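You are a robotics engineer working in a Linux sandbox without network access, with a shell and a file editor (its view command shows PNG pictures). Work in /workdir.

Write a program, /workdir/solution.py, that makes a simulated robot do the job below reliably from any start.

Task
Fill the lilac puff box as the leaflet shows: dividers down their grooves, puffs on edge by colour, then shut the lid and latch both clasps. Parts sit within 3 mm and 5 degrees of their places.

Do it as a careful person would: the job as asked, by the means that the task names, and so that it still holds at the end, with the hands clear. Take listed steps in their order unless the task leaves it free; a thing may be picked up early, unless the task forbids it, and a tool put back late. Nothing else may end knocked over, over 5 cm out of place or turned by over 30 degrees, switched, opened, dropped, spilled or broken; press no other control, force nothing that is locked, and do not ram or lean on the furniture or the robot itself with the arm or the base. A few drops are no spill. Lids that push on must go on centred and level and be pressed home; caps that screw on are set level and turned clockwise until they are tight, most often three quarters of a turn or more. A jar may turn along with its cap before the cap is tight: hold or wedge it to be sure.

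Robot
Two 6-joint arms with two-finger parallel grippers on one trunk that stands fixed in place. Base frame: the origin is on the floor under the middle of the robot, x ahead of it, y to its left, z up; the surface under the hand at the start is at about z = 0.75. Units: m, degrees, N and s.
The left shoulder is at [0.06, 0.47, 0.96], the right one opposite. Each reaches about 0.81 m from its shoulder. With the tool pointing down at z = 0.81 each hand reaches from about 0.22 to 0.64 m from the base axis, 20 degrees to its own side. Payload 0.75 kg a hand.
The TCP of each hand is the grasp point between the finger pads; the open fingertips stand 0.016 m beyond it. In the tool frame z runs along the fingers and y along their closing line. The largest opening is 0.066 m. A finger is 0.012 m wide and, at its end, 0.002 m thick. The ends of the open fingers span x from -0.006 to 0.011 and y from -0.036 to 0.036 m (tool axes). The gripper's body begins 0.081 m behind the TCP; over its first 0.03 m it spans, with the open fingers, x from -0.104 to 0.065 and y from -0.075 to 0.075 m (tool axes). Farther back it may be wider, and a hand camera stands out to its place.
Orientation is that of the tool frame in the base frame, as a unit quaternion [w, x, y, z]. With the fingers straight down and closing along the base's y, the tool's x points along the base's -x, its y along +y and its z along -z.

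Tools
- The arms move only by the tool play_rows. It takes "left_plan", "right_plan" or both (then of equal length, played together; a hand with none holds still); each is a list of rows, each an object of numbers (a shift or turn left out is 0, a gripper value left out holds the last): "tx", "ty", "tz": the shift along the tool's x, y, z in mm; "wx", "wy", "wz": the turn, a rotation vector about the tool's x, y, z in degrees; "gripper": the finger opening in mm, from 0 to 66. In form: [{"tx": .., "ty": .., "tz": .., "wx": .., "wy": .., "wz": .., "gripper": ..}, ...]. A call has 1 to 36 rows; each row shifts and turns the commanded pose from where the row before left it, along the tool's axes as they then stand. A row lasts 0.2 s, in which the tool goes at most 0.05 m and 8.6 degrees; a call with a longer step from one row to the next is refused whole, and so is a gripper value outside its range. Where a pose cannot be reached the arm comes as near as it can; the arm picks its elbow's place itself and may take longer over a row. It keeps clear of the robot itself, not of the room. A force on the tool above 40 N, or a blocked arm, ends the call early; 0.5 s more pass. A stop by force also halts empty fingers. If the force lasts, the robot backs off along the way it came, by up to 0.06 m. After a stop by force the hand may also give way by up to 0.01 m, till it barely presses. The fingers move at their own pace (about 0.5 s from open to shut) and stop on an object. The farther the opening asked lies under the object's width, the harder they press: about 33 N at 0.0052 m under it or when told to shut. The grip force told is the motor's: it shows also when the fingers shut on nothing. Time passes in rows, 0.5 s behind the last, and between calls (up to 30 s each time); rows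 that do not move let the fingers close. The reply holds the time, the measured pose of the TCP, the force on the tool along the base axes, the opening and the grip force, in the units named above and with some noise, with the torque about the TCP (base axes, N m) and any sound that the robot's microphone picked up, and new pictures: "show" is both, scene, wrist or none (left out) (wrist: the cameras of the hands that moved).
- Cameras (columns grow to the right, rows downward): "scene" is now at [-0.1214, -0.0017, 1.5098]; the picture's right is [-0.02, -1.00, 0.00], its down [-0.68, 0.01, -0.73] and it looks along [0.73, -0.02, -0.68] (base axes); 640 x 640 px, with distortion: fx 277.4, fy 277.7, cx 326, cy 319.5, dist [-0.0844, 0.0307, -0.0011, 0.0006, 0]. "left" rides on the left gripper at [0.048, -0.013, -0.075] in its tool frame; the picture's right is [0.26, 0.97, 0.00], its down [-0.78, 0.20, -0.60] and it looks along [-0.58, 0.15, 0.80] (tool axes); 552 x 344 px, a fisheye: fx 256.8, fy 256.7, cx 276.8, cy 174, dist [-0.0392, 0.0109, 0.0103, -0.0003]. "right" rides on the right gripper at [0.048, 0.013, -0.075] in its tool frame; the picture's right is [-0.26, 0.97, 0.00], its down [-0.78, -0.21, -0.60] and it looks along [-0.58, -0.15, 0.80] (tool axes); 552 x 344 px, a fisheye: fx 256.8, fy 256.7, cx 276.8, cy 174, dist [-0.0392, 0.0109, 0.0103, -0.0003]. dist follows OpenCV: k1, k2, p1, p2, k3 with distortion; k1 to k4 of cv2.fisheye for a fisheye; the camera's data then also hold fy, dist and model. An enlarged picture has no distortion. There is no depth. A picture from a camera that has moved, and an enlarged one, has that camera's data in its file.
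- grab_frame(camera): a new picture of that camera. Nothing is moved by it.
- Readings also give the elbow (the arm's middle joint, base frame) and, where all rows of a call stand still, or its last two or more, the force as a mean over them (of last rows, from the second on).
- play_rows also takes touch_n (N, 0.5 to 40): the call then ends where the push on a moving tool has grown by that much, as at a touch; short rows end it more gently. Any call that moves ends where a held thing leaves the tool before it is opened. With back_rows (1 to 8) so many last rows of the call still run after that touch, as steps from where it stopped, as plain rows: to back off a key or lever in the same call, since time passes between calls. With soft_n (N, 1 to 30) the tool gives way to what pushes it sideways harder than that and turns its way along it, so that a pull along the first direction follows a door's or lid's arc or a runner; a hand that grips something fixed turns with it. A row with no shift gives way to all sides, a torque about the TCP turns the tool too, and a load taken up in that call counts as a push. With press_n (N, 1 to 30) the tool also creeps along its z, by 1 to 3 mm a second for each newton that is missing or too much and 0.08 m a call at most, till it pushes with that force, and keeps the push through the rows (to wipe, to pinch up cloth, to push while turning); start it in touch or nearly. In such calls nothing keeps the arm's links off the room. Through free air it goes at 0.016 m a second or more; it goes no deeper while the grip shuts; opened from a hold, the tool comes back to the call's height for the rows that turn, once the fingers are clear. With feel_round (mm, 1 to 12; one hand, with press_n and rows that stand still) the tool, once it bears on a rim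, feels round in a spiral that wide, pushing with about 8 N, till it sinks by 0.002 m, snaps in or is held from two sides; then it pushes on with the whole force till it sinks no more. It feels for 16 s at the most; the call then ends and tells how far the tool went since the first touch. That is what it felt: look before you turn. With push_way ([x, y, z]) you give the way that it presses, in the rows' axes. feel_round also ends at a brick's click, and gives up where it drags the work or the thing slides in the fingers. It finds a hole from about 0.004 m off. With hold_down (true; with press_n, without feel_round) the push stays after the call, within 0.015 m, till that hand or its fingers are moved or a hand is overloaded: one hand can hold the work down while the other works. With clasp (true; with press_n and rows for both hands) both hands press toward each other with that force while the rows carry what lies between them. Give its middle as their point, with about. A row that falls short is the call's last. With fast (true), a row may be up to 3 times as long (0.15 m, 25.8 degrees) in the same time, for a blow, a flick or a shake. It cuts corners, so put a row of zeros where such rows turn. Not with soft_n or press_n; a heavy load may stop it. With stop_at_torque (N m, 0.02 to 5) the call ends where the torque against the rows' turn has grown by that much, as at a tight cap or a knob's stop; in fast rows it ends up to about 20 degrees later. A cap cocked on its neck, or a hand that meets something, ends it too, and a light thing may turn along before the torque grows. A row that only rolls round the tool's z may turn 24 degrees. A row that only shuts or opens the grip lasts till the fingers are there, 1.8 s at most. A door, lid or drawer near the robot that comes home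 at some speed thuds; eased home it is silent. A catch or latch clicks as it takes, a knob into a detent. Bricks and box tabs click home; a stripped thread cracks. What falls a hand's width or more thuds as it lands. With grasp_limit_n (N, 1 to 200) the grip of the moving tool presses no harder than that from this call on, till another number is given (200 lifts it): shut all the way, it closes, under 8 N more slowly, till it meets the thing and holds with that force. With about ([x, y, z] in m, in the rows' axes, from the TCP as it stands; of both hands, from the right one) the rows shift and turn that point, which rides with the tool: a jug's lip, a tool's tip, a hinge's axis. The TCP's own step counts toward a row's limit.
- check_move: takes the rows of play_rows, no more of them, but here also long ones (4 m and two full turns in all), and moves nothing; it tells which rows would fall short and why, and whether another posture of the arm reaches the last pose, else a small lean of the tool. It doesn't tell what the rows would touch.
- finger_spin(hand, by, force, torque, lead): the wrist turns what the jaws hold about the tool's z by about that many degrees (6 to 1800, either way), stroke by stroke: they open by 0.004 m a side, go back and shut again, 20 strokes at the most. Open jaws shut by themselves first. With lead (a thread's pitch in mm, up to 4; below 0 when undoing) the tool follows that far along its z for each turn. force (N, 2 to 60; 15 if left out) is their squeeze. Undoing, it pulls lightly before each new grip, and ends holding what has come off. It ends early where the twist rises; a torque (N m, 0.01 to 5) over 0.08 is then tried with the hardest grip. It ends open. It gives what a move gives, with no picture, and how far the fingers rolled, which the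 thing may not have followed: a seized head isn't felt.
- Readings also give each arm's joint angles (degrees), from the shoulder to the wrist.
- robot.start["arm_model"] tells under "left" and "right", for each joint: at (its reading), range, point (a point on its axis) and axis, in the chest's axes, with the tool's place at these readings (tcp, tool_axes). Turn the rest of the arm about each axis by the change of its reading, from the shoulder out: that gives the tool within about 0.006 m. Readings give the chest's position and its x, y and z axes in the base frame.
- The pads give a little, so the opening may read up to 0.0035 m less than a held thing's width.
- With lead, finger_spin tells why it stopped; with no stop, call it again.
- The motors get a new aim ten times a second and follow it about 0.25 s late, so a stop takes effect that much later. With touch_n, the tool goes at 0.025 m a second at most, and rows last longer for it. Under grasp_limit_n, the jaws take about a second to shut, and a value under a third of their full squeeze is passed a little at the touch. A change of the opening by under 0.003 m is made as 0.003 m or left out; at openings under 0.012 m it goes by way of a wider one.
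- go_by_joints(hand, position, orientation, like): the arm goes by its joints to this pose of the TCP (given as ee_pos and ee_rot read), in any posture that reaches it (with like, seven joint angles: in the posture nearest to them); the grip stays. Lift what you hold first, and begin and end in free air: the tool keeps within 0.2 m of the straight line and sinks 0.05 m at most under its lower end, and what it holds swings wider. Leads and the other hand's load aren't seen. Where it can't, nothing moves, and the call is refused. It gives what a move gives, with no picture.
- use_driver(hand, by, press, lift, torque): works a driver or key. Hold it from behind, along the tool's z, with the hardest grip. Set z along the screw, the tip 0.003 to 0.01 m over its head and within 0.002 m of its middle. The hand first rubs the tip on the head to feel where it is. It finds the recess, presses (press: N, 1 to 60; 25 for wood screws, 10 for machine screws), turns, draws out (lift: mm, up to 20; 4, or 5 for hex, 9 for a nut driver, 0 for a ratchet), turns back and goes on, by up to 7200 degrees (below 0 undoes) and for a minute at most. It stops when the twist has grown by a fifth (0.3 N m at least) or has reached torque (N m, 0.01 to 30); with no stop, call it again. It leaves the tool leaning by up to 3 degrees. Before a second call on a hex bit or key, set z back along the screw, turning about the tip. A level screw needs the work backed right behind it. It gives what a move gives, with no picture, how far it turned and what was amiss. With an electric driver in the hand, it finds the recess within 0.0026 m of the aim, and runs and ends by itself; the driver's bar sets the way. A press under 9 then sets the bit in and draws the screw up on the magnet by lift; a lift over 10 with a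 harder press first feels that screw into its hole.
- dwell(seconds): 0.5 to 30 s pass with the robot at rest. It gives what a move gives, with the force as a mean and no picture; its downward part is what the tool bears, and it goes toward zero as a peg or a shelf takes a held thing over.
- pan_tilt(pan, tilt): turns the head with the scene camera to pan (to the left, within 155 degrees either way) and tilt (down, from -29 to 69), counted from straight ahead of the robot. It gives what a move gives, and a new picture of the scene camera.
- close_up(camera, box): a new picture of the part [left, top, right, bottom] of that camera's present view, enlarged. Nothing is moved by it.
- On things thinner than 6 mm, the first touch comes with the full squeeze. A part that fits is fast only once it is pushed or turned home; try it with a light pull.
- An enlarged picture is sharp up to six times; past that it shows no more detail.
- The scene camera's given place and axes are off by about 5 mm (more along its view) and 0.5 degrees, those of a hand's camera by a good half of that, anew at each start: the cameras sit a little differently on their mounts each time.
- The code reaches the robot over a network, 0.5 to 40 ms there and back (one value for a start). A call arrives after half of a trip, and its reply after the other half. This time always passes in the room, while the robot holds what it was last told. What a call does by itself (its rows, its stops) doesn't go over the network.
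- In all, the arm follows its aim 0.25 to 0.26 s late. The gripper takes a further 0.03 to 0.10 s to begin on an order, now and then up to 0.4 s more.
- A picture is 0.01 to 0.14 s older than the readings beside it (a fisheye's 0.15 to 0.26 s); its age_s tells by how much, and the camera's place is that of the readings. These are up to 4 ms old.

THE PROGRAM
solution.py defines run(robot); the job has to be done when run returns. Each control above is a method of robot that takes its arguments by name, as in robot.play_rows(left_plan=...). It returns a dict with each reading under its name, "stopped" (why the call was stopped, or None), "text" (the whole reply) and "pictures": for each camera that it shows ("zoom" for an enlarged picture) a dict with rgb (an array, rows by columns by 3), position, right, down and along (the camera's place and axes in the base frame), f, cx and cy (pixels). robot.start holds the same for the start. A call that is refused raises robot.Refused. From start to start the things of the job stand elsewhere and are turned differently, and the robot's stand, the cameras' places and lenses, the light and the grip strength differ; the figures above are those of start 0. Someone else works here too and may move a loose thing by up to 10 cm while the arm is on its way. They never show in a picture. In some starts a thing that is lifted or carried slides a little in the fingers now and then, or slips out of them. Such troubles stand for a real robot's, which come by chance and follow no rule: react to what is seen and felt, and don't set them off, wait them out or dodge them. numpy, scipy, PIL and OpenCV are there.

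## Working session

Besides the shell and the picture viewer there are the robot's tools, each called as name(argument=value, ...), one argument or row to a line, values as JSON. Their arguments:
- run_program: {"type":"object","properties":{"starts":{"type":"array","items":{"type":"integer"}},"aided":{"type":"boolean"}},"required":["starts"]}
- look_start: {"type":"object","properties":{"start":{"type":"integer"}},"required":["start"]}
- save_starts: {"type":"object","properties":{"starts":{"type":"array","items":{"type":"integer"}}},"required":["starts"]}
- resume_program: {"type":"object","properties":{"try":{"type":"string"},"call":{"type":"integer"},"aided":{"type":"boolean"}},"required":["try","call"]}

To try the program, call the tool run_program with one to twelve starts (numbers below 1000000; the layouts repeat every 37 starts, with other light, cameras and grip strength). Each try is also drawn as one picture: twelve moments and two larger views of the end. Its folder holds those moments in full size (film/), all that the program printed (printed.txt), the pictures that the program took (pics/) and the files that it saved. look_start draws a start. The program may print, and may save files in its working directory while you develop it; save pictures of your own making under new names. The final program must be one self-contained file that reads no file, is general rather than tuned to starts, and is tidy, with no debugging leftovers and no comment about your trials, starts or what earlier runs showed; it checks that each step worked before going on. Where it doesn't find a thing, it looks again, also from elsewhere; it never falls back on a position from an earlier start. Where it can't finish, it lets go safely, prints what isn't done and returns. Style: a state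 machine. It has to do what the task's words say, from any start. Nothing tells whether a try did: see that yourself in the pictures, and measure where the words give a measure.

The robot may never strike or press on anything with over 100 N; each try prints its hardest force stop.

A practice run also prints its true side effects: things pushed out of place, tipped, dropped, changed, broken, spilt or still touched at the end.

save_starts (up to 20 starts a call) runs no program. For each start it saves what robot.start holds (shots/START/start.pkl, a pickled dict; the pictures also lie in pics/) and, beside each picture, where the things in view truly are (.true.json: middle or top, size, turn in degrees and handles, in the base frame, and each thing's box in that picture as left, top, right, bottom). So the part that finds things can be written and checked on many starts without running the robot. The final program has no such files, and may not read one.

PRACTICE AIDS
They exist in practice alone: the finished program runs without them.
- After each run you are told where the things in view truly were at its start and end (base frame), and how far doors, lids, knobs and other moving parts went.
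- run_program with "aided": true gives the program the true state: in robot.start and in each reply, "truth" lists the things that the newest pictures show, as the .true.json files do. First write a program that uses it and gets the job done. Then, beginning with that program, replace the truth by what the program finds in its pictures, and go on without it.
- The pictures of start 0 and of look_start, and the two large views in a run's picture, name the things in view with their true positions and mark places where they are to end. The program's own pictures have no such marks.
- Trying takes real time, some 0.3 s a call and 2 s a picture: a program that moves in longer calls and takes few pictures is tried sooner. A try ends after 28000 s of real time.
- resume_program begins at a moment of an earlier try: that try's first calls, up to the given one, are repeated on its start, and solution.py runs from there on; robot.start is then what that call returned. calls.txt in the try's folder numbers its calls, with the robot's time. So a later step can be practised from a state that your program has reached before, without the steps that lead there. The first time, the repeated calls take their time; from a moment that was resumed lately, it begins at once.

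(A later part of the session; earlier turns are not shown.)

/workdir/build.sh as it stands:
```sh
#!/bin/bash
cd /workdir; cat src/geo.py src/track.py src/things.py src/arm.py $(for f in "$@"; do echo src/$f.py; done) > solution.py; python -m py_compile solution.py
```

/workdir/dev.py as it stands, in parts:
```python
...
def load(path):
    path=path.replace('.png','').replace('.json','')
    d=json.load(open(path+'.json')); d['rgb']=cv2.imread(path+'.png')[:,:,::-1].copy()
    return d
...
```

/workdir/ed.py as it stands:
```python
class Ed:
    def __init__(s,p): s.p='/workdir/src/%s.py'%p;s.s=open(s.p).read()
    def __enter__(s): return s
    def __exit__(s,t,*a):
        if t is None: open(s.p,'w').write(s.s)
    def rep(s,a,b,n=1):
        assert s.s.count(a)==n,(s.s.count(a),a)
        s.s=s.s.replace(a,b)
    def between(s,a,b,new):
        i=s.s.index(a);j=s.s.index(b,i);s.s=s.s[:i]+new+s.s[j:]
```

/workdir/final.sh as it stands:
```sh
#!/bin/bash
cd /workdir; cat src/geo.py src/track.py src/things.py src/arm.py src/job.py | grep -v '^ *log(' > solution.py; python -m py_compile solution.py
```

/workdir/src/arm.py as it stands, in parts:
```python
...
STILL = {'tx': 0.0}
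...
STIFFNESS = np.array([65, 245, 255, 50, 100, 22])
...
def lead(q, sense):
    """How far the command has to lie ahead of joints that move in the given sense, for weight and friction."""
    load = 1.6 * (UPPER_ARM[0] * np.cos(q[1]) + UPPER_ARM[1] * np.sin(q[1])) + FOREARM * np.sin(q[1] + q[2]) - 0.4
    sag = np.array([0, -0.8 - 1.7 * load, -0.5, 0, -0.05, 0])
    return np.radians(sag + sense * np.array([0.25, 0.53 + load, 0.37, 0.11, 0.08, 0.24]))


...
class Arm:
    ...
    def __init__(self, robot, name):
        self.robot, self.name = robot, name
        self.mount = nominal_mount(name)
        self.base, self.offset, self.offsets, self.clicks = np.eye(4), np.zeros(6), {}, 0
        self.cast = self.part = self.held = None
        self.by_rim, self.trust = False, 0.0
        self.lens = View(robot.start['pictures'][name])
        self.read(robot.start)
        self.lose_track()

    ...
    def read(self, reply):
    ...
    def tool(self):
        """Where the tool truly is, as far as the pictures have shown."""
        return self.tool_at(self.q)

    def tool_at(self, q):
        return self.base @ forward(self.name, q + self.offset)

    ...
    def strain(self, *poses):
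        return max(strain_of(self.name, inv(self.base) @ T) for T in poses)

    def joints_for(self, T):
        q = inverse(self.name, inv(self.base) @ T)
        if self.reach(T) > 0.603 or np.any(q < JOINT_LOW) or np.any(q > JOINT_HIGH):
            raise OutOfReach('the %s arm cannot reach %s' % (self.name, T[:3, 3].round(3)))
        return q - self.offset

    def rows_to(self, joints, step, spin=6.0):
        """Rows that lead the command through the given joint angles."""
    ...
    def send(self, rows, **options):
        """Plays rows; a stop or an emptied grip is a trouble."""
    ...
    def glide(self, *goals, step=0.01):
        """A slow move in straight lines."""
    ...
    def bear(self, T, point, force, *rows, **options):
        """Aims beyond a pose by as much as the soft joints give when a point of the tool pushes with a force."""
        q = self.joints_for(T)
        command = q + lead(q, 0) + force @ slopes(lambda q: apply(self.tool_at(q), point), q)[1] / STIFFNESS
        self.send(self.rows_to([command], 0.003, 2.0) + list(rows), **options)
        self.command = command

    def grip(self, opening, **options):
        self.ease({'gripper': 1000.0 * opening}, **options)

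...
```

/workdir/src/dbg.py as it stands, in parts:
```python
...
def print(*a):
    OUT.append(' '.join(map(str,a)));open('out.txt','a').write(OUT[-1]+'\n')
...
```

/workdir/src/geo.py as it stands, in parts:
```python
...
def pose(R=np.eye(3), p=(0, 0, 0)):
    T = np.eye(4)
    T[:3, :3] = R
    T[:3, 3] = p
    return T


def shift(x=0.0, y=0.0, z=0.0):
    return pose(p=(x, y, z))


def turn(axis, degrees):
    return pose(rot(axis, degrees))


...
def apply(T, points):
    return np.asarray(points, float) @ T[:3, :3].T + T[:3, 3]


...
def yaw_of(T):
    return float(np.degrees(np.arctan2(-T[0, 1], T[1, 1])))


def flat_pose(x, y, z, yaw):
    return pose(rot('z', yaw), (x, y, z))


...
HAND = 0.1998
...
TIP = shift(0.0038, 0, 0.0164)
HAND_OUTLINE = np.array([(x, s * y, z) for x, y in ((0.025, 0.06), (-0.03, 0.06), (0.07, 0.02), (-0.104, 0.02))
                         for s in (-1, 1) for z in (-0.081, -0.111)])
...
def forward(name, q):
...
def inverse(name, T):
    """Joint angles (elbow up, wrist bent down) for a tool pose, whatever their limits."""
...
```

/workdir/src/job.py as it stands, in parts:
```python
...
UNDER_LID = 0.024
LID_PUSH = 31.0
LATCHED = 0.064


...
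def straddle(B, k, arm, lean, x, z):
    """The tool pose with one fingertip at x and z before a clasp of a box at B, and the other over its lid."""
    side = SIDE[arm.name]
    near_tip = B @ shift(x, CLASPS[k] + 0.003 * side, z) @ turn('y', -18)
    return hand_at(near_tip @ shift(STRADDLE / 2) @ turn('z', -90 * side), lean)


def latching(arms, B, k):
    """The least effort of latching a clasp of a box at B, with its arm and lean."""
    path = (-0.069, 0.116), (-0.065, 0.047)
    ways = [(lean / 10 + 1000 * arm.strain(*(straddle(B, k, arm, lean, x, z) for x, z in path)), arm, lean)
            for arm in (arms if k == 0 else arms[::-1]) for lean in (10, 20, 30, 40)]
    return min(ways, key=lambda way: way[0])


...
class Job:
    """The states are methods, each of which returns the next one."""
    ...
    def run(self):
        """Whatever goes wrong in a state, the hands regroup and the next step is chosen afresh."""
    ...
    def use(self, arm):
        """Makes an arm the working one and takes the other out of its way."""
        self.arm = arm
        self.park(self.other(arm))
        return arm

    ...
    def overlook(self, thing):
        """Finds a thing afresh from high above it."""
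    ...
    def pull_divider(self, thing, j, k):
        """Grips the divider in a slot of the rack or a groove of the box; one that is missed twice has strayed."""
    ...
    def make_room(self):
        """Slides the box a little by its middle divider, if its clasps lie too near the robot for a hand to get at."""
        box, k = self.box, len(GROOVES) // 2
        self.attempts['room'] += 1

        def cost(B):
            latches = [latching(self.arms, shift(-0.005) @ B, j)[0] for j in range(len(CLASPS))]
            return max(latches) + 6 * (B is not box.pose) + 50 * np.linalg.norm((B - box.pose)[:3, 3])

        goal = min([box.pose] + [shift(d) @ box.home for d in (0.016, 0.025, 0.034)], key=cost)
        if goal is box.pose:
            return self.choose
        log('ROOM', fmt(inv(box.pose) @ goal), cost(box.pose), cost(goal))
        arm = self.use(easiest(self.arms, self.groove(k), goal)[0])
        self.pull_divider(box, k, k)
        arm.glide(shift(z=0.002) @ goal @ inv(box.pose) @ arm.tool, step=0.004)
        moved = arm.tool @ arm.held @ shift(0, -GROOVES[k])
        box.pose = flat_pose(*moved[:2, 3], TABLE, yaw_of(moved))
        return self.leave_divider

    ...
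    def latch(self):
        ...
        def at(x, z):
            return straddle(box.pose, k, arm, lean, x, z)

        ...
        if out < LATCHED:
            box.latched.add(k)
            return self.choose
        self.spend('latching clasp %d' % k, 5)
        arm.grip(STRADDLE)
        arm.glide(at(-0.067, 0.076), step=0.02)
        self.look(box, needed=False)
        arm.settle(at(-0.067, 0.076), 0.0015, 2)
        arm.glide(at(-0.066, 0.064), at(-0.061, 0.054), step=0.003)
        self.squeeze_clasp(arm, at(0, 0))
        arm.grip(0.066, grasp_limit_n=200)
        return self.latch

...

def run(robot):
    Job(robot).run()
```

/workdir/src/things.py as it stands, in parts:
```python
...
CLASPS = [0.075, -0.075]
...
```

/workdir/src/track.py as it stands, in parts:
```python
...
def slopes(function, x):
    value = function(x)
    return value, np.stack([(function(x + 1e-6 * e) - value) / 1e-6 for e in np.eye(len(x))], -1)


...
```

View /workdir/runs/074_start605/film.png

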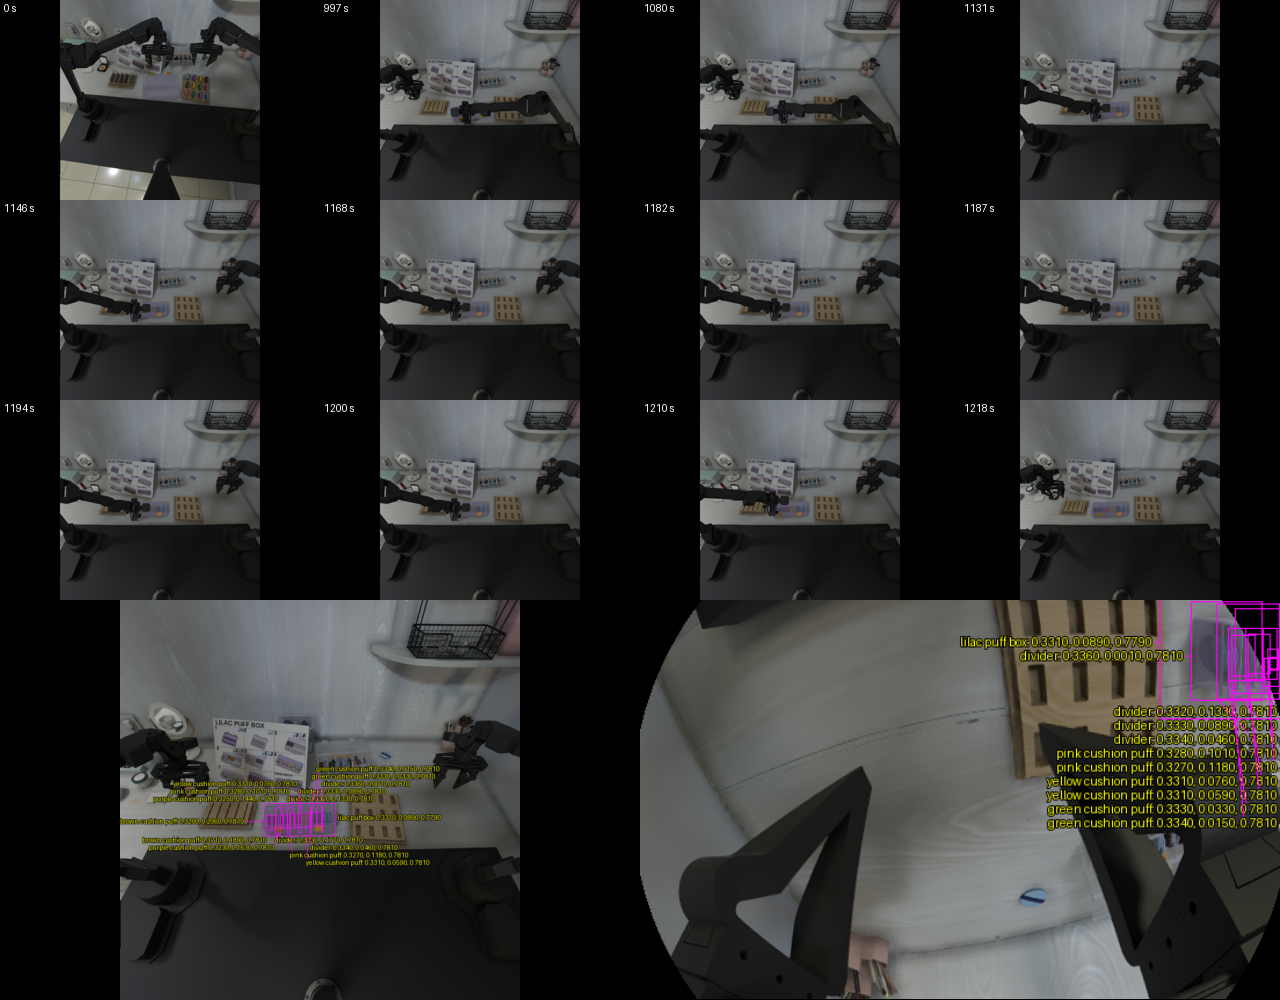

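```bash
cd /workdir && cp -r src old/src_074
python - <<'E'
from ed import Ed
with Ed('geo') as e:
    e.rep("""    q, hand = inverse(name, T), apply(T, HAND_OUTLINE)
    trunk = np.minimum(0.16 - hand[:, 0], 0.93 - hand[:, 2])
""","""    q, hand, wrist = inverse(name, T), apply(T, HAND_OUTLINE), apply(T, (0, 0, -HAND))
    trunk = np.minimum(0.16 - hand[:, 0], 0.93 - hand[:, 2])
    edge = 0.106 - np.hypot(max(wrist[0] - 0.14, 0), max(wrist[2] - 0.89, 0))
""")
    e.rep("trunk.max(), turret.max()","trunk.max(), edge, turret.max()")
with Ed('arm') as e:
    e.rep("""    def bear(self, T, point, force, *rows, **options):
        \"\"\"Aims beyond a pose by as much as the soft joints give when a point of the tool pushes with a force.\"\"\"
        q = self.joints_for(T)
        command = q + lead(q, 0) + force @ slopes(lambda q: apply(self.tool_at(q), point), q)[1] / STIFFNESS
        self.send(""","""    def bear(self, T, point, force, *rows, **options):
        \"\"\"Keeps the tool at a pose while a point of it pushes with a force.\"\"\"
        command = pushing(self.name, self.joints_for(T), point, force)
        self.send(""")
    e.rep("""class Arm:
""","""def pushing(name, q, point, force):
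    \"\"\"The command that lies beyond some joint angles by as much as the soft joints give under a push of the tool.\"\"\"
    return q + lead(q, 0) + force @ slopes(lambda q: apply(forward(name, q), point), q)[1] / STIFFNESS


class Arm:
""")
with Ed('job') as e:
    e.rep("""    path = (-0.069, 0.116), (-0.065, 0.047)
    ways = [(lean / 10 + 1000 * arm.strain(*(straddle(B, k, arm, lean, x, z) for x, z in path)), arm, lean)
            for arm in (arms if k == 0 else arms[::-1]) for lean in (10, 20, 30, 40)]
""","""    def strain(arm, lean):
        high, low = straddle(B, k, arm, lean, -0.069, 0.116), straddle(B, k, arm, lean, -0.06, 0.05, 24)
        pushed = forward(arm.name, pushing(arm.name, inverse(arm.name, low), TIP[:3, 3], (0, 0, -LID_PUSH)))
        return arm.strain(high, low, pushed)

    ways = [(lean / 10 + 1000 * strain(arm, lean), arm, lean)
            for arm in (arms if k == 0 else arms[::-1]) for lean in (10, 20, 30, 40)]
""")
    e.rep("def straddle(B, k, arm, lean, x, z):","def straddle(B, k, arm, lean, x, z, roll=18):")
    e.rep("@ turn('y', -18)","@ turn('y', -roll)")
E
cat > t88.py <<'E'
import json
src=''.join(open('src/%s.py'%n).read() for n in 'geo track things arm job'.split());exec(src)
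np.set_printoptions(precision=0,suppress=True,linewidth=200)
def truth(i):
    t=json.load(open(f'shots/{i}/pics/000_scene.true.json'))['things']
    b=[x for x in t if 'box' in x['name']][0]
    return flat_pose(*b['centre'][:2],0.75,b['yaw']+90)@shift(-0.0015)
def fake(n):
    a=Arm.__new__(Arm);a.name=n;a.base=np.eye(4);a.offset=np.zeros(6);return a
arms=[fake('left'),fake('right')]
if __name__=='__main__':
  for i in range(37):
    B=truth(i)
    print('%2d'%i,B[:2,3]*1000,'%4.0f'%yaw_of(B),' | '.join(' '.join('%s%d %.1f'%(w[1].name[0],w[2],w[0]) for w in (latching(arms,shift(d)@B,k) for k in (0,1))) for d in (-0.005,0.011,0.029)))
E
ls shots/0 shots/0/pics; python t88.py
```

```text
shots/0:
pics
start.pkl

shots/0/pics:
000_left.json
000_left.png
000_left.true.json
000_right.json
000_right.png
000_right.true.json
000_scene.json
000_scene.png
000_scene.true.json
 0 [387.  49.]   -5 l10 1.0 r10 1.0 | l10 1.0 r10 1.0 | l10 1.0 r10 1.0
 1 [454.  49.]    3 l10 1.0 r10 1.0 | l10 1.0 r10 1.0 | l10 1.0 r10 1.0
 2 [405.  65.]   -5 l10 1.0 r10 1.0 | l10 1.0 r10 1.0 | l10 1.0 r10 1.0
 3 [415.  36.]  -12 l10 1.0 r10 1.0 | l10 1.0 r10 1.0 | l10 1.0 r10 1.0
 4 [347. 102.]   -9 l10 4.2 r10 1.0 | r40 4.0 r10 1.0 | l10 3.8 r10 1.0
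 5 [462. 121.]   14 l10 1.0 r10 1.0 | l10 1.0 r10 1.0 | l10 1.0 l10 1.0
 6 [359. -38.]   -1 l10 1.0 r10 1.0 | l10 1.0 r10 1.0 | l10 1.0 r10 1.0
 7 [401. -51.]  -14 l10 1.0 r10 1.0 | l10 1.0 r10 1.0 | l10 1.0 r10 1.0
 8 [376.  58.]   12 l10 1.0 r10 1.0 | l10 1.0 r10 1.0 | l10 1.0 r10 1.0
 9 [449.  -9.]   19 l10 1.0 r10 1.0 | l10 1.0 r10 1.0 | l10 1.0 r10 1.0
10 [470.  -8.]  -10 l10 1.0 r10 1.0 | l10 1.0 r10 1.0 | l10 1.0 r10 1.0
11 [358.  68.]   19 l10 1.0 r10 1.0 | l10 1.0 r10 1.0 | l10 1.0 r10 1.0
12 [405. 113.]   -1 l10 1.0 r10 1.0 | l10 1.0 r10 1.0 | l10 1.0 r10 1.0
13 [268.  54.]   10 l10 46.1 r20 25.0 | r20 35.4 r20 9.6 | r10 22.2 r10 1.0
14 [490.  94.]   13 l10 1.0 r10 1.0 | l10 1.0 r10 1.0 | l10 1.0 r10 1.0
15 [362.  79.]  -12 l10 2.7 r10 1.0 | l10 2.1 r10 1.0 | l10 1.1 r10 1.0
16 [408.  64.]   -9 l10 1.0 r10 1.0 | l10 1.0 r10 1.0 | l10 1.0 r10 1.0
17 [431.  78.]    1 l10 1.0 r10 1.0 | l10 1.0 r10 1.0 | l10 1.0 r10 1.0
18 [317.  44.]   26 r40 4.0 r10 1.0 | r20 2.0 r10 1.0 | l10 1.0 r10 1.0
19 [368. 115.]   -6 l10 3.8 r10 1.0 | l10 3.7 r10 1.0 | l10 3.1 r10 1.0
20 [404.  67.]   -0 l10 1.0 r10 1.0 | l10 1.0 r10 1.0 | l10 1.0 r10 1.0
21 [388. 175.]   -4 l30 3.0 l10 1.0 | l30 3.0 l10 1.0 | l30 3.0 l10 1.0
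22 [353. 113.]   10 l10 1.0 r10 1.0 | l10 1.0 r10 1.0 | l10 1.0 r10 1.0
23 [430.  37.]  -15 l10 1.0 r10 1.0 | l10 1.0 r10 1.0 | l10 1.0 r10 1.0
24 [372.  90.]   11 l10 1.0 r10 1.0 | l10 1.0 r10 1.0 | l10 1.0 r10 1.0
25 [517. 149.]    6 l10 1.0 l10 1.0 | l10 1.0 l10 1.0 | l10 1.0 l10 1.0
26 [351. -30.]   14 l10 1.0 r10 1.0 | l10 1.0 r10 1.0 | l10 1.0 r10 1.0
27 [478.  47.]   23 l10 1.0 r10 1.0 | l10 1.0 r10 1.0 | l10 1.0 r10 1.0
28 [459.  21.]   22 l10 1.0 r10 1.0 | l10 1.0 r10 1.0 | l10 1.0 r10 1.0
29 [393. 125.]   27 l10 1.0 r10 1.0 | l10 1.0 r10 1.0 | l10 1.0 r10 1.0
30 [415.   3.]   10 l10 1.0 r10 1.0 | l10 1.0 r10 1.0 | l10 1.0 r10 1.0
31 [496. 131.]   -5 l10 1.0 l10 1.0 | l10 1.0 l10 1.0 | l10 1.0 l10 1.0
32 [326. 176.]    3 l10 1.0 l10 1.0 | l10 2.6 r10 1.0 | l10 4.1 r10 1.0
33 [479. 144.]    8 l10 1.0 l10 1.0 | l10 1.0 l10 1.0 | l10 1.0 l10 1.0
34 [418. 151.]   -3 l30 4.7 r10 1.0 | l30 3.2 r10 1.0 | l30 3.0 l10 1.0
35 [410. -36.]    1 l10 1.0 r10 1.0 | l10 1.0 r10 1.0 | l10 1.0 r10 1.0
36 [393. 107.]    3 l10 1.0 r10 1.0 | l10 1.0 r10 1.0 | l10 1.0 r10 1.0
```

```bash
cd /workdir && cat > t89.py <<'E'
from t88 import *
import sys
for i in map(int,sys.argv[1:]):
  B=truth(i);print(i,B[:2,3]*1000,yaw_of(B))
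  for da in (-10,0,10):
    print('dyaw',da)
    for dy in (-0.03,-0.015,0,0.015):
        print('  dy %3d'%(dy*1000),' | '.join(' '.join('%s%d %4.1f'%(w[1].name[0],w[2],w[0]) for w in (latching(arms,shift(d,dy)@B@turn('z',da),k) for k in (0,1))) for d in (0.02,0.03,0.04,0.05)))
E
python t89.py 13; for s in 235 272; do python -c "
from t88 import *
B=truth($s);print(B[:2,3]*1000,yaw_of(B))"; done; grep -h -E "ROOM|^LID|TRACE (shut_lid|latch)" runs/072_start605/out.txt | cut -c1-120 | head; grep -l ROOM runs/*/out.txt | tail -20; grep -h ROOM runs/*/out.txt | tail -20
```

```text
13 [268.  54.] 10.0
dyaw -10
  dy -30 l10 17.2 r10 17.4 | l10  7.5 r10  7.6 | l10  1.0 r10  1.0 | l10  1.0 r10  1.0
  dy -15 l10 17.2 r10 17.4 | l10  7.4 r10  7.7 | l10  1.0 r10  1.3 | l10  1.0 r10  1.0
  dy   0 l10 17.2 r10 17.5 | l10  7.4 r10  7.8 | l10  1.0 r10  2.5 | l10  1.0 r10  1.0
  dy  15 l10 17.2 r10 17.6 | l10  7.5 r10  7.9 | l10  1.0 r10  3.8 | l10  1.0 r10  1.0
dyaw 0
  dy -30 r20 26.5 r10  4.1 | r10 20.7 r10  1.0 | l10 14.2 r10  1.0 | l10  4.4 r10  1.0
  dy -15 r20 27.7 r10  4.2 | r10 20.8 r10  1.0 | l10 14.1 r10  1.0 | l10  4.4 r10  1.0
  dy   0 r20 29.4 r20  4.0 | r10 21.9 r10  1.0 | l10 14.0 r10  1.0 | l10  4.3 r10  1.0
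  dy  15 r10 31.0 r10  4.3 | r10 23.6 r10  1.0 | l10 14.0 r10  1.0 | l10  4.2 r10  1.0
dyaw 10
  dy -30 r40 24.2 r10  1.0 | r40 15.9 r10  1.0 | r30 11.6 r10  1.0 | r20  6.9 r10  1.0
  dy -15 r40 25.1 r10  1.0 | r40 16.7 r10  1.0 | r30 12.6 r10  1.0 | r30  5.5 r10  1.0
  dy   0 r40 25.9 r10  1.0 | r40 17.4 r10  1.0 | r40 12.8 r10  1.0 | r30  6.0 r10  1.0
  dy  15 r40 26.7 r10  1.0 | r40 18.2 r10  1.0 | r40 11.7 r10  1.0 | r30  6.9 r10  1.0
[268.  54.] 10.0
[268.  54.] 10.0
ROOM [24.8 -6.2  0. ] [0.  0.  0.1] 23.737424448632858 10.746790674350478
TRACE shut_lid box [292.  63. 779.] 10.7 tilt 0 div 0.4 puffs -0 -0 -0 0 1 1 2 1 1 1 mean 0.7 Y -2 -1 -0 -2 -2 -1 -0 0 1
LID right (58, -70, -80) 3.4444444444444446
TRACE latch box [292.  77. 779.] 15.6 tilt 0 div -0.1 puffs 0 -0 -0 1 1 0 1 1 1 0 mean 0.6 Y -2 -1 -1 -2 -2 -1 -1 1 1 1
TRACE latch box [303.  88. 779.] 13.1 tilt 0 div 0.5 puffs -2 -3 -1 -1 0 -0 1 1 0 1 mean -0.4 Y -3 -1 -1 -2 -2 -1 -1 -0 
TRACE latch box [315.  98. 779.] 10.5 tilt 0 div -0.1 puffs -5 -6 -5 -3 -3 -2 -2 -2 -1 -1 mean -2.9 Y -2 -1 0 -2 -2 -1 -
TRACE latch box [325. 103. 779.] 8.2 tilt 0 div 0.4 puffs -5 -6 -4 -3 -2 -2 -1 -1 -1 -1 mean -2.7 Y -1 -1 0 -2 -2 -1 -0 
TRACE latch box [331. 100. 779.] 7.8 tilt 0 div -0.1 puffs -6 -6 -5 -4 -3 -3 -2 -2 -2 -1 mean -3.5 Y -2 -0 -0 -1 -2 -2 -
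TRACE latch box [337.  95. 779.] 7.0 tilt 0 div -0.1 puffs -7 -7 -5 -4 -4 -3 -2 -2 -1 -1 mean -3.5 Y -1 -1 -0 -2 -2 -1 -
runs/030_start13/out.txt
runs/052_start13/out.txt
runs/053_start13/out.txt
runs/058_start309/out.txt
runs/072_start605/out.txt
ROOM [31.3 -3.   0. ] [ 0.   0.  -0.4] 26.777424146602776 10.572218949156348
ROOM [33.1 -8.5  0. ] [ 0.   0.  -0.6] 23.90808098831337 9.710935087872754
ROOM [33.6 -9.7  0. ] [ 0.   0.  -0.1] 24.622650183622444 9.748044111969538
ROOM [ 31.2 -14.2   0. ] [ 0.   0.  -0.9] 27.76685831789585 10.715135750980965
ROOM [24.8 -6.2  0. ] [0.  0.  0.1] 23.737424448632858 10.746790674350478
```

```bash
cd /workdir && python - <<'E'
from ed import Ed
with Ed('job') as e:
    e.rep('''        """Slides the box a little by its middle divider, if its clasps lie too near the robot for a hand to get at."""
''','''        """Slides and squares the box by its middle divider, if its clasps lie too near the robot for a hand to get at.
        They have to stay in reach when shutting the lid nudges the box either way."""
''')
    e.rep('''            latches = [latching(self.arms, shift(-0.005) @ B, j)[0] for j in range(len(CLASPS))]
''','''            latches = [latching(self.arms, B @ flat_pose(0, 0.013 * s, 0, 4.5 * s), j)[0] for s in (-1, 1) for j in (0, 1)]
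''')
    e.rep('''        goal = min([box.pose] + [shift(d) @ box.home for d in (0.016, 0.025, 0.034)], key=cost)
''','''        squared = box.home @ turn('z', -np.clip(yaw_of(box.home), -15, 15))
        goal = min([box.pose] + [shift(d) @ squared for d in (0.015, 0.03, 0.044)], key=cost)
''')
    s=open('src/job.py').read()
    a=s.index("        arm.glide(at(-0.066, 0.064), at(-0.061, 0.054), step=0.003)");b=s.index("def run(robot)")
    e.rep(s[a:b],'''        arm.glide(at(-0.066, 0.064), at(-0.063, 0.055), step=0.003)
        self.squeeze_clasp(arm, lambda roll: straddle(box.pose, k, arm, lean, 0, 0, roll)[:3, :3])
        return self.latch

    def squeeze_clasp(self, arm, rolled):
        """Holds the lid down with the far finger and squeezes until the clasp clicks. The box has to stay still, since
        one that is dragged leaves its puffs behind: the push comes first and ends last. The hand rolls about the far
        finger, to keep the near one low on the clasp, and leans on that one where the grip alone is too weak."""
        side, arm.clicks, arm.lack = np.sign(rolled(18)[2, 1]), 0, 0.0

        def bear(push, under, *rows, urge=0.0, **options):
            far, point = apply(TIP, np.outer((0.5, 0.5 - 0.22 * urge), (0, side * arm.width, 0)))
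            R = rolled(np.degrees(np.arcsin(under / arm.width)))
            force = self.box.pose[:3, :3] @ (URGE * urge, 0, -push)
            arm.bear(pose(R, apply(arm.tool, far) - R @ far), point, force, *rows, **options)

        with suppress(Trouble):
            for push, under in ((7, 0.019), (15, 0.019), (23, 0.019), (LID_PUSH, 0.0215)):
                bear(push, under, STILL)
            for step in range(4, 36, 2):
                bear(LID_PUSH, UNDER_LID, {'gripper': 42.0}, urge=max(step - 22, 0) / 10, grasp_limit_n=min(step, 26))
                if arm.clicks or arm.width < 0.048:
                    break
        arm.send([{'gripper': 42.0}, STILL, STILL], grasp_limit_n=8)
        arm.send([{'gripper': 1000 * arm.width - 3.5}, STILL, STILL], grasp_limit_n=2)
        for push in (16, 7, 1):
            if arm.force[2] > push:
                bear(push, UNDER_LID, STILL)
        arm.send([{'gripper': 66.0}, STILL])
        arm.glide(shift(z=0.008) @ arm.tool, step=0.003)


''')
    e.rep("LID_PUSH = 31.0\n","LID_PUSH = 31.0\nURGE = 6.0\n")
with Ed('arm') as e:
    s=open('src/arm.py').read()
    a=s.index("    def bear(self");b=s.index("    def grip(self")
    e.rep(s[a:b],'''    def bear(self, T, point, force, *rows, **options):
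        """Keeps the tool at a pose while a point of it pushes down with a force; makes up what the last push lacked."""
        command = pushing(self.name, self.joints_for(T), point, force - (0, 0, self.lack))
        self.send(self.rows_to([command], 0.003, 2.0) + [*rows, STILL], **options)
        self.command, self.lack = command, np.clip(self.lack - 0.5 * (force[2] + self.force[2]), -6, 6)

''')
    e.rep("self.by_rim, self.trust = False, 0.0","self.by_rim, self.trust, self.lack = False, 0.0, 0.0")
E
cat > t90.py <<'E'
from t88 import *
for i in range(37):
    B0=truth(i)
    def cost(B):
        latches = [latching(arms, B @ flat_pose(0, 0.013 * s, 0, 4.5 * s), j)[0] for s in (-1, 1) for j in (0, 1)]
        return max(latches) + 6 * (B is not B0) + 50 * np.linalg.norm((B - B0)[:3, 3])
    sq=B0@turn('z',-np.clip(yaw_of(B0),-15,15))
    c=[cost(B) for B in [B0]+[shift(d)@sq for d in (0.015,0.03,0.044)]]
    if c[0]>2: print(i,np.round(c,1).tolist())
E
python t90.py
cat > src/y1.py <<'E'

def _choose(job):
    box=job.box
    if not job.surveyed: return job.survey
    if box.name not in job.left.offsets and box.lid: job.use(job.left);job.overlook(box)
    if box.pose[0,3]<0.29 and not job.attempts['room']:
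        if 2 not in box.dividers:
            job.use(job.left);job.pull_divider(job.rack,max(job.rack.full),2);return job.seat_divider
        return job.make_room
    if box.lid: return job.shut_lid
    return job.latch if len(box.latched)<2 else job.finish
Job.choose=_choose
E
./build.sh job log tr y1
```

```text
4 [5.6, 7.8, 8.5, 9.2]
13 [44.6, 35.4, 21.6, 11.8]
15 [3.0, 7.8, 8.5, 9.2]
18 [4.0, 7.9, 8.5, 9.2]
19 [4.0, 7.8, 8.5, 9.2]
21 [8.3, 12.8, 13.3, 13.6]
32 [5.2, 16.4, 17.6, 13.6]
34 [4.5, 9.8, 9.5, 9.2]
```

```bash
cd /workdir && python - <<'E'
from ed import Ed
with Ed('job') as e:
    e.rep("                bear(push, UNDER_LID, STILL)","                bear(push, 0.0215, STILL)")
E
./build.sh job log tr y1
```

```text
(no output)
```

run_program(
  starts=[605,609,600,505,425,21,32,25],
  aided=true,
)

```text
start 605: the program ran to its end; ended at 250 s after 239 calls; force stops 0; side effects: none; picture: runs/075_start605/film.png
truly, at the start (base frame, m): lilac puff box middle [0.269, 0.054, 0.779], turned -80.0 degrees; divider middle [0.378, 0.47, 0.785], turned -91.0 degrees; divider middle [0.377, 0.432, 0.785], turned -91.0 degrees; divider middle [0.376, 0.394, 0.785], turned -91.0 degrees; divider middle [0.376, 0.356, 0.785], turned -91.0 degrees; divider middle [0.375, 0.318, 0.785], turned -91.0 degrees; brown cushion puff middle [0.368, -0.144, 0.785], turned -4.0 degrees; brown cushion puff middle [0.437, -0.306, 0.785], turned -4.0 degrees; purple cushion puff middle [0.281, -0.243, 0.785], turned -4.0 degrees; purple cushion puff middle [0.444, -0.202, 0.785], turned -4.0 degrees; pink cushion puff middle [0.357, -0.3, 0.785], turned -4.0 degrees; pink cushion puff middle [0.288, -0.139, 0.785], turned -4.0 degrees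; yellow cushion puff middle [0.364, -0.196, 0.785], turned -4.0 degrees; yellow cushion puff middle [0.44, -0.254, 0.785], turned -4.0 degrees; green cushion puff middle [0.284, -0.191, 0.785], turned -4.0 degrees; green cushion puff middle [0.36, -0.248, 0.785], turned -4.0 degrees
truly, at the end (base frame, m): lilac puff box middle [0.305, 0.045, 0.779], turned -94.0 degrees; divider middle [0.378, 0.47, 0.785], turned -91.0 degrees; divider middle [0.377, 0.432, 0.785], turned -91.0 degrees; divider middle [0.376, 0.394, 0.785], turned -91.0 degrees; divider middle [0.375, 0.356, 0.785], turned -91.0 degrees; divider middle [0.308, 0.045, 0.781], turned -94.0 degrees; brown cushion puff middle [0.368, -0.144, 0.785], turned -4.0 degrees; brown cushion puff middle [0.437, -0.306, 0.785], turned -4.0 degrees; purple cushion puff middle [0.281, -0.243, 0.785], turned -4.0 degrees; purple cushion puff middle [0.444, -0.202, 0.785], turned -4.0 degrees; pink cushion puff middle [0.357, -0.3, 0.785], turned -4.0 degrees; pink cushion puff middle [0.288, -0.139, 0.785], turned -4.0 degrees; yellow cushion puff middle [0.364, -0.196, 0.785], turned -4.0 degrees; yellow cushion puff middle [0.44, -0.254, 0.785], turned -4.0 degrees; green cushion puff middle [0.284, -0.191, 0.785], turned -4.0 degrees; green cushion puff middle [0.36, -0.248, 0.785], turned -4.0 degrees
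ROOM [33.4 -3.3  0. ] [  0.    0.  -10.5] 40.19412902552564 11.938701541988634
Not done: 4 dividers to set in, 12 puffs to set in place
Done score: n 15 worst P1 468.2 P5 361.4 P3 346.2 yaw 3

start 609: the program ran to its end; ended at 338 s after 312 calls; force stops 2, the hardest at 42 N; side effects: none; picture: runs/075_start609/film.png
truly, at the start (base frame, m): lilac puff box middle [0.432, 0.078, 0.779], turned -89.0 degrees; divider middle [0.503, 0.449, 0.785], turned -82.0 degrees; divider middle [0.508, 0.411, 0.785], turned -82.0 degrees; divider middle [0.514, 0.374, 0.785], turned -82.0 degrees; divider middle [0.519, 0.336, 0.785], turned -82.0 degrees; divider middle [0.524, 0.298, 0.785], turned -82.0 degrees; brown cushion puff middle [0.509, -0.133, 0.785], turned 6.0 degrees; brown cushion puff middle [0.604, -0.28, 0.785], turned 6.0 degrees; purple cushion puff middle [0.44, -0.245, 0.785], turned 6.0 degrees; purple cushion puff middle [0.594, -0.177, 0.785], turned 6.0 degrees; pink cushion puff middle [0.524, -0.288, 0.785], turned 6.0 degrees; pink cushion puff middle [0.429, -0.141, 0.785], turned 6.0 degrees; yellow cushion puff middle [0.514, -0.185, 0.785], turned 6.0 degrees; yellow cushion puff middle [0.599, -0.228, 0.785], turned 6.0 degrees; green cushion puff middle [0.434, -0.193, 0.785], turned 6.0 degrees; green cushion puff middle [0.519, -0.237, 0.785], turned 6.0 degrees
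truly, at the end (base frame, m): lilac puff box middle [0.419, 0.131, 0.779], turned -81.0 degrees; divider middle [0.504, 0.449, 0.785], turned -82.0 degrees; divider middle [0.509, 0.411, 0.785], turned -82.0 degrees; divider middle [0.515, 0.374, 0.785], turned -83.0 degrees; divider middle [0.52, 0.334, 0.785], turned -82.0 degrees; divider middle [0.525, 0.298, 0.785], turned -82.0 degrees; brown cushion puff middle [0.515, -0.083, 0.767], turned -93.0 degrees; brown cushion puff middle [0.604, -0.279, 0.785], turned 5.0 degrees; purple cushion puff middle [0.439, -0.243, 0.785], turned 6.0 degrees; purple cushion puff middle [0.593, -0.176, 0.785], turned 6.0 degrees; pink cushion puff middle [0.524, -0.287, 0.785], turned 5.0 degrees; pink cushion puff middle [0.429, -0.14, 0.785], turned 5.0 degrees; yellow cushion puff middle [0.514, -0.184, 0.785], turned 6.0 degrees; yellow cushion puff middle [0.599, -0.227, 0.785], turned 5.0 degrees; green cushion puff middle [0.434, -0.191, 0.785], turned 6.0 degrees; green cushion puff middle [0.519, -0.235, 0.785], turned 6.0 degrees
Trouble: the left arm was stopped: stopped in row 7 (left hand): the force on the tool passed its limit at 40 N (the readings are from after the stop); the commanded pose is now the measured one
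Trouble: no clasp shows at the front of the box
Trouble: the left arm was stopped: stopped in row 7 (left hand): the force on the tool passed its limit at 42 N (the readings are from after the stop); the commanded pose is now the measured one
Trouble: the left arm has not followed its path
Not done: 5 dividers to set in, 12 puffs to set in place
Done score: n 15 worst P1 547.6 P5 444.0 P3 431.7 yaw 12

start 600: the program ran to its end; ended at 194 s after 187 calls; force stops 0; side effects: none; picture: runs/075_start600/film.png
truly, at the start (base frame, m): lilac puff box middle [0.377, 0.058, 0.779], turned -78.0 degrees; divider middle [0.372, 0.454, 0.785], turned -114.0 degrees; divider middle [0.357, 0.419, 0.785], turned -114.0 degrees; divider middle [0.341, 0.385, 0.785], turned -114.0 degrees; divider middle [0.326, 0.35, 0.785], turned -114.0 degrees; divider middle [0.311, 0.315, 0.785], turned -114.0 degrees; brown cushion puff middle [0.341, -0.198, 0.785], turned 3.0 degrees; brown cushion puff middle [0.429, -0.349, 0.785], turned 3.0 degrees; purple cushion puff middle [0.266, -0.305, 0.785], turned 3.0 degrees; purple cushion puff middle [0.424, -0.246, 0.785], turned 3.0 degrees; pink cushion puff middle [0.349, -0.353, 0.785], turned 3.0 degrees; pink cushion puff middle [0.261, -0.202, 0.785], turned 3.0 degrees; yellow cushion puff middle [0.344, -0.249, 0.785], turned 3.0 degrees; yellow cushion puff middle [0.426, -0.297, 0.785], turned 3.0 degrees; green cushion puff middle [0.264, -0.253, 0.785], turned 3.0 degrees; green cushion puff middle [0.346, -0.301, 0.785], turned 3.0 degrees
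truly, at the end (base frame, m): lilac puff box middle [0.378, 0.069, 0.779], turned -74.0 degrees; divider middle [0.372, 0.454, 0.785], turned -114.0 degrees; divider middle [0.357, 0.419, 0.785], turned -114.0 degrees; divider middle [0.341, 0.385, 0.785], turned -114.0 degrees; divider middle [0.326, 0.35, 0.785], turned -114.0 degrees; divider middle [0.311, 0.315, 0.785], turned -114.0 degrees; brown cushion puff middle [0.341, -0.198, 0.785], turned 3.0 degrees; brown cushion puff middle [0.429, -0.349, 0.785], turned 3.0 degrees; purple cushion puff middle [0.266, -0.305, 0.785], turned 3.0 degrees; purple cushion puff middle [0.424, -0.246, 0.785], turned 3.0 degrees; pink cushion puff middle [0.349, -0.353, 0.785], turned 3.0 degrees; pink cushion puff middle [0.261, -0.202, 0.785], turned 3.0 degrees; yellow cushion puff middle [0.344, -0.249, 0.785], turned 3.0 degrees; yellow cushion puff middle [0.426, -0.297, 0.785], turned 3.0 degrees; green cushion puff middle [0.264, -0.253, 0.785], turned 3.0 degrees; green cushion puff middle [0.346, -0.301, 0.785], turned 3.0 degrees
Not done: 5 dividers to set in, 12 puffs to set in place
Done score: n 15 worst P1 521.6 P3 440.7 P5 436.1 yaw 40

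start 505: the program ran to its end; ended at 274 s after 282 calls; force stops 1, the hardest at 46 N; side effects: none; picture: runs/075_start505/film.png
truly, at the start (base frame, m): lilac puff box middle [0.373, 0.09, 0.779], turned -79.0 degrees; divider middle [0.384, 0.438, 0.785], turned -89.0 degrees; divider middle [0.384, 0.4, 0.785], turned -89.0 degrees; divider middle [0.384, 0.362, 0.785], turned -89.0 degrees; divider middle [0.385, 0.324, 0.785], turned -89.0 degrees; divider middle [0.385, 0.286, 0.785], turned -89.0 degrees; brown cushion puff middle [0.419, -0.157, 0.785], turned -15.0 degrees; brown cushion puff middle [0.457, -0.329, 0.785], turned -15.0 degrees; purple cushion puff middle [0.315, -0.237, 0.785], turned -15.0 degrees; purple cushion puff middle [0.483, -0.228, 0.785], turned -15.0 degrees; pink cushion puff middle [0.379, -0.308, 0.785], turned -15.0 degrees; pink cushion puff middle [0.342, -0.137, 0.785], turned -15.0 degrees; yellow cushion puff middle [0.406, -0.208, 0.785], turned -15.0 degrees; yellow cushion puff middle [0.47, -0.278, 0.785], turned -15.0 degrees; green cushion puff middle [0.329, -0.187, 0.785], turned -15.0 degrees; green cushion puff middle [0.393, -0.258, 0.785], turned -15.0 degrees
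truly, at the end (base frame, m): lilac puff box middle [0.374, 0.109, 0.779], turned -74.0 degrees; divider middle [0.384, 0.438, 0.785], turned -89.0 degrees; divider middle [0.384, 0.4, 0.785], turned -89.0 degrees; divider middle [0.385, 0.362, 0.785], turned -89.0 degrees; divider middle [0.385, 0.324, 0.785], turned -89.0 degrees; divider middle [0.385, 0.286, 0.785], turned -89.0 degrees; brown cushion puff middle [0.419, -0.157, 0.785], turned -15.0 degrees; brown cushion puff middle [0.457, -0.329, 0.785], turned -15.0 degrees; purple cushion puff middle [0.315, -0.237, 0.785], turned -15.0 degrees; purple cushion puff middle [0.483, -0.228, 0.785], turned -15.0 degrees; pink cushion puff middle [0.379, -0.308, 0.785], turned -15.0 degrees; pink cushion puff middle [0.342, -0.137, 0.785], turned -15.0 degrees; yellow cushion puff middle [0.406, -0.208, 0.785], turned -15.0 degrees; yellow cushion puff middle [0.47, -0.278, 0.785], turned -15.0 degrees; green cushion puff middle [0.329, -0.187, 0.785], turned -15.0 degrees; green cushion puff middle [0.393, -0.258, 0.785], turned -15.0 degrees
Trouble: the left arm was stopped: stopped in row 6 (left hand): the force on the tool passed its limit at 46 N (the readings are from after the stop); the commanded pose is now the measured one
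Not done: 5 dividers to set in, 12 puffs to set in place
Done score: n 15 worst P1 546.8 P5 430.3 P3 411.3 yaw 31

start 425: the program ran to its end; ended at 194 s after 200 calls; force stops 0; side effects: none; picture: runs/075_start425/film.png
truly, at the start (base frame, m): lilac puff box middle [0.318, 0.045, 0.779], turned -64.0 degrees; divider middle [0.359, 0.423, 0.785], turned -68.0 degrees; divider middle [0.373, 0.388, 0.785], turned -68.0 degrees; divider middle [0.388, 0.353, 0.785], turned -68.0 degrees; divider middle [0.402, 0.318, 0.785], turned -68.0 degrees; divider middle [0.416, 0.282, 0.785], turned -68.0 degrees; brown cushion puff middle [0.368, -0.183, 0.785], turned -15.0 degrees; brown cushion puff middle [0.405, -0.355, 0.785], turned -15.0 degrees; purple cushion puff middle [0.264, -0.263, 0.785], turned -15.0 degrees; purple cushion puff middle [0.432, -0.254, 0.785], turned -15.0 degrees; pink cushion puff middle [0.328, -0.334, 0.785], turned -15.0 degrees; pink cushion puff middle [0.291, -0.162, 0.785], turned -15.0 degrees; yellow cushion puff middle [0.355, -0.233, 0.785], turned -15.0 degrees; yellow cushion puff middle [0.418, -0.304, 0.785], turned -15.0 degrees; green cushion puff middle [0.277, -0.213, 0.785], turned -15.0 degrees; green cushion puff middle [0.341, -0.284, 0.785], turned -15.0 degrees
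truly, at the end (base frame, m): lilac puff box middle [0.321, 0.06, 0.779], turned -60.0 degrees; divider middle [0.359, 0.423, 0.785], turned -68.0 degrees; divider middle [0.373, 0.388, 0.785], turned -68.0 degrees; divider middle [0.388, 0.353, 0.785], turned -68.0 degrees; divider middle [0.402, 0.318, 0.785], turned -68.0 degrees; divider middle [0.416, 0.282, 0.785], turned -68.0 degrees; brown cushion puff middle [0.368, -0.183, 0.785], turned -15.0 degrees; brown cushion puff middle [0.405, -0.355, 0.785], turned -15.0 degrees; purple cushion puff middle [0.264, -0.263, 0.785], turned -15.0 degrees; purple cushion puff middle [0.432, -0.254, 0.785], turned -15.0 degrees; pink cushion puff middle [0.328, -0.334, 0.785], turned -15.0 degrees; pink cushion puff middle [0.291, -0.162, 0.785], turned -15.0 degrees; yellow cushion puff middle [0.355, -0.233, 0.785], turned -15.0 degrees; yellow cushion puff middle [0.418, -0.304, 0.785], turned -15.0 degrees; green cushion puff middle [0.277, -0.213, 0.785], turned -15.0 degrees; green cushion puff middle [0.341, -0.284, 0.785], turned -15.0 degrees
Not done: 5 dividers to set in, 12 puffs to set in place
Done score: n 15 worst P1 520.9 P5 406.7 P3 389.8 yaw 45

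start 21: the program ran to its end; ended at 180 s after 181 calls; force stops 0; side effects: none; picture: runs/075_start21/film.png
truly, at the start (base frame, m): lilac puff box middle [0.389, 0.175, 0.779], turned -94.0 degrees; divider middle [0.43, 0.539, 0.785], turned -85.0 degrees; divider middle [0.434, 0.501, 0.785], turned -85.0 degrees; divider middle [0.437, 0.463, 0.785], turned -85.0 degrees; divider middle [0.44, 0.425, 0.785], turned -85.0 degrees; divider middle [0.443, 0.387, 0.785], turned -85.0 degrees; brown cushion puff middle [0.344, -0.087, 0.785], turned 25.0 degrees; brown cushion puff middle [0.482, -0.196, 0.785], turned 25.0 degrees; purple cushion puff middle [0.315, -0.215, 0.785], turned 25.0 degrees; purple cushion puff middle [0.438, -0.101, 0.785], turned 25.0 degrees; pink cushion puff middle [0.409, -0.229, 0.785], turned 25.0 degrees; pink cushion puff middle [0.271, -0.121, 0.785], turned 25.0 degrees; yellow cushion puff middle [0.366, -0.135, 0.785], turned 25.0 degrees; yellow cushion puff middle [0.46, -0.149, 0.785], turned 25.0 degrees; green cushion puff middle [0.293, -0.168, 0.785], turned 25.0 degrees; green cushion puff middle [0.387, -0.182, 0.785], turned 25.0 degrees
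truly, at the end (base frame, m): lilac puff box middle [0.389, 0.157, 0.779], turned -98.0 degrees; divider middle [0.435, 0.519, 0.785], turned -87.0 degrees; divider middle [0.437, 0.481, 0.785], turned -87.0 degrees; divider middle [0.439, 0.442, 0.785], turned -87.0 degrees; divider middle [0.441, 0.404, 0.785], turned -87.0 degrees; divider middle [0.443, 0.365, 0.785], turned -87.0 degrees; brown cushion puff middle [0.344, -0.087, 0.785], turned 25.0 degrees; brown cushion puff middle [0.482, -0.196, 0.785], turned 25.0 degrees; purple cushion puff middle [0.315, -0.215, 0.785], turned 25.0 degrees; purple cushion puff middle [0.438, -0.101, 0.785], turned 25.0 degrees; pink cushion puff middle [0.409, -0.229, 0.785], turned 25.0 degrees; pink cushion puff middle [0.271, -0.121, 0.785], turned 25.0 degrees; yellow cushion puff middle [0.366, -0.135, 0.785], turned 25.0 degrees; yellow cushion puff middle [0.46, -0.149, 0.785], turned 25.0 degrees; green cushion puff middle [0.293, -0.168, 0.785], turned 25.0 degrees; green cushion puff middle [0.387, -0.182, 0.785], turned 25.0 degrees
Not done: 5 dividers to set in, 12 puffs to set in place
Done score: n 15 worst P1 459.4 P3 436.5 P5 399.1 yaw 33

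start 32: the program ran to its end; ended at 165 s after 176 calls; force stops 0; side effects: none; picture: runs/075_start32/film.png
truly, at the start (base frame, m): lilac puff box middle [0.327, 0.176, 0.779], turned -87.0 degrees; divider middle [0.359, 0.519, 0.785], turned -92.0 degrees; divider middle [0.357, 0.481, 0.785], turned -92.0 degrees; divider middle [0.356, 0.443, 0.785], turned -92.0 degrees; divider middle [0.354, 0.405, 0.785], turned -92.0 degrees; divider middle [0.352, 0.367, 0.785], turned -92.0 degrees; brown cushion puff middle [0.316, -0.058, 0.785], turned 10.0 degrees; brown cushion puff middle [0.422, -0.198, 0.785], turned 10.0 degrees; purple cushion puff middle [0.256, -0.174, 0.785], turned 10.0 degrees; purple cushion puff middle [0.404, -0.095, 0.785], turned 10.0 degrees; pink cushion puff middle [0.343, -0.212, 0.785], turned 10.0 degrees; pink cushion puff middle [0.238, -0.072, 0.785], turned 10.0 degrees; yellow cushion puff middle [0.325, -0.109, 0.785], turned 10.0 degrees; yellow cushion puff middle [0.413, -0.147, 0.785], turned 10.0 degrees; green cushion puff middle [0.247, -0.123, 0.785], turned 10.0 degrees; green cushion puff middle [0.334, -0.16, 0.785], turned 10.0 degrees
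truly, at the end (base frame, m): lilac puff box middle [0.326, 0.16, 0.779], turned -91.0 degrees; divider middle [0.365, 0.502, 0.785], turned -95.0 degrees; divider middle [0.362, 0.464, 0.785], turned -95.0 degrees; divider middle [0.359, 0.426, 0.785], turned -95.0 degrees; divider middle [0.356, 0.387, 0.785], turned -95.0 degrees; divider middle [0.352, 0.35, 0.785], turned -95.0 degrees; brown cushion puff middle [0.316, -0.058, 0.785], turned 10.0 degrees; brown cushion puff middle [0.422, -0.198, 0.785], turned 10.0 degrees; purple cushion puff middle [0.256, -0.174, 0.785], turned 10.0 degrees; purple cushion puff middle [0.404, -0.095, 0.785], turned 10.0 degrees; pink cushion puff middle [0.343, -0.212, 0.785], turned 10.0 degrees; pink cushion puff middle [0.238, -0.072, 0.785], turned 10.0 degrees; yellow cushion puff middle [0.325, -0.109, 0.785], turned 10.0 degrees; yellow cushion puff middle [0.413, -0.147, 0.785], turned 10.0 degrees; green cushion puff middle [0.247, -0.123, 0.785], turned 10.0 degrees; green cushion puff middle [0.334, -0.16, 0.785], turned 10.0 degrees
Not done: 5 dividers to set in, 12 puffs to set in place
Done score: n 15 worst P1 468.3 P3 397.9 P5 385.5 yaw 11

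start 25: the program ran to its end; ended at 162 s after 168 calls; force stops 0; side effects: none; picture: runs/075_start25/film.png
truly, at the start (base frame, m): lilac puff box middle [0.518, 0.149, 0.779], turned -84.0 degrees; divider middle [0.556, 0.535, 0.785], turned -115.0 degrees; divider middle [0.54, 0.501, 0.785], turned -115.0 degrees; divider middle [0.524, 0.467, 0.785], turned -115.0 degrees; divider middle [0.508, 0.432, 0.785], turned -115.0 degrees; divider middle [0.492, 0.398, 0.785], turned -115.0 degrees; brown cushion puff middle [0.476, -0.066, 0.785], turned -5.0 degrees; brown cushion puff middle [0.541, -0.229, 0.785], turned -5.0 degrees; purple cushion puff middle [0.386, -0.162, 0.785], turned -5.0 degrees; purple cushion puff middle [0.551, -0.125, 0.785], turned -5.0 degrees; pink cushion puff middle [0.461, -0.221, 0.785], turned -5.0 degrees; pink cushion puff middle [0.396, -0.058, 0.785], turned -5.0 degrees; yellow cushion puff middle [0.471, -0.117, 0.785], turned -5.0 degrees; yellow cushion puff middle [0.546, -0.177, 0.785], turned -5.0 degrees; green cushion puff middle [0.391, -0.11, 0.785], turned -5.0 degrees; green cushion puff middle [0.466, -0.169, 0.785], turned -5.0 degrees
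truly, at the end (base frame, m): lilac puff box middle [0.52, 0.133, 0.779], turned -88.0 degrees; divider middle [0.556, 0.535, 0.785], turned -115.0 degrees; divider middle [0.54, 0.501, 0.785], turned -115.0 degrees; divider middle [0.524, 0.467, 0.785], turned -115.0 degrees; divider middle [0.508, 0.432, 0.785], turned -115.0 degrees; divider middle [0.492, 0.398, 0.785], turned -115.0 degrees; brown cushion puff middle [0.476, -0.066, 0.785], turned -5.0 degrees; brown cushion puff middle [0.541, -0.229, 0.785], turned -5.0 degrees; purple cushion puff middle [0.386, -0.162, 0.785], turned -5.0 degrees; purple cushion puff middle [0.551, -0.125, 0.785], turned -5.0 degrees; pink cushion puff middle [0.461, -0.221, 0.785], turned -5.0 degrees; pink cushion puff middle [0.396, -0.058, 0.785], turned -5.0 degrees; yellow cushion puff middle [0.471, -0.117, 0.785], turned -5.0 degrees; yellow cushion puff middle [0.546, -0.177, 0.785], turned -5.0 degrees; green cushion puff middle [0.391, -0.11, 0.785], turned -5.0 degrees; green cushion puff middle [0.466, -0.169, 0.785], turned -5.0 degrees
Not done: 5 dividers to set in, 12 puffs to set in place
Done score: n 15 worst P1 463.8 P3 376.9 P5 372.3 yaw 27
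```

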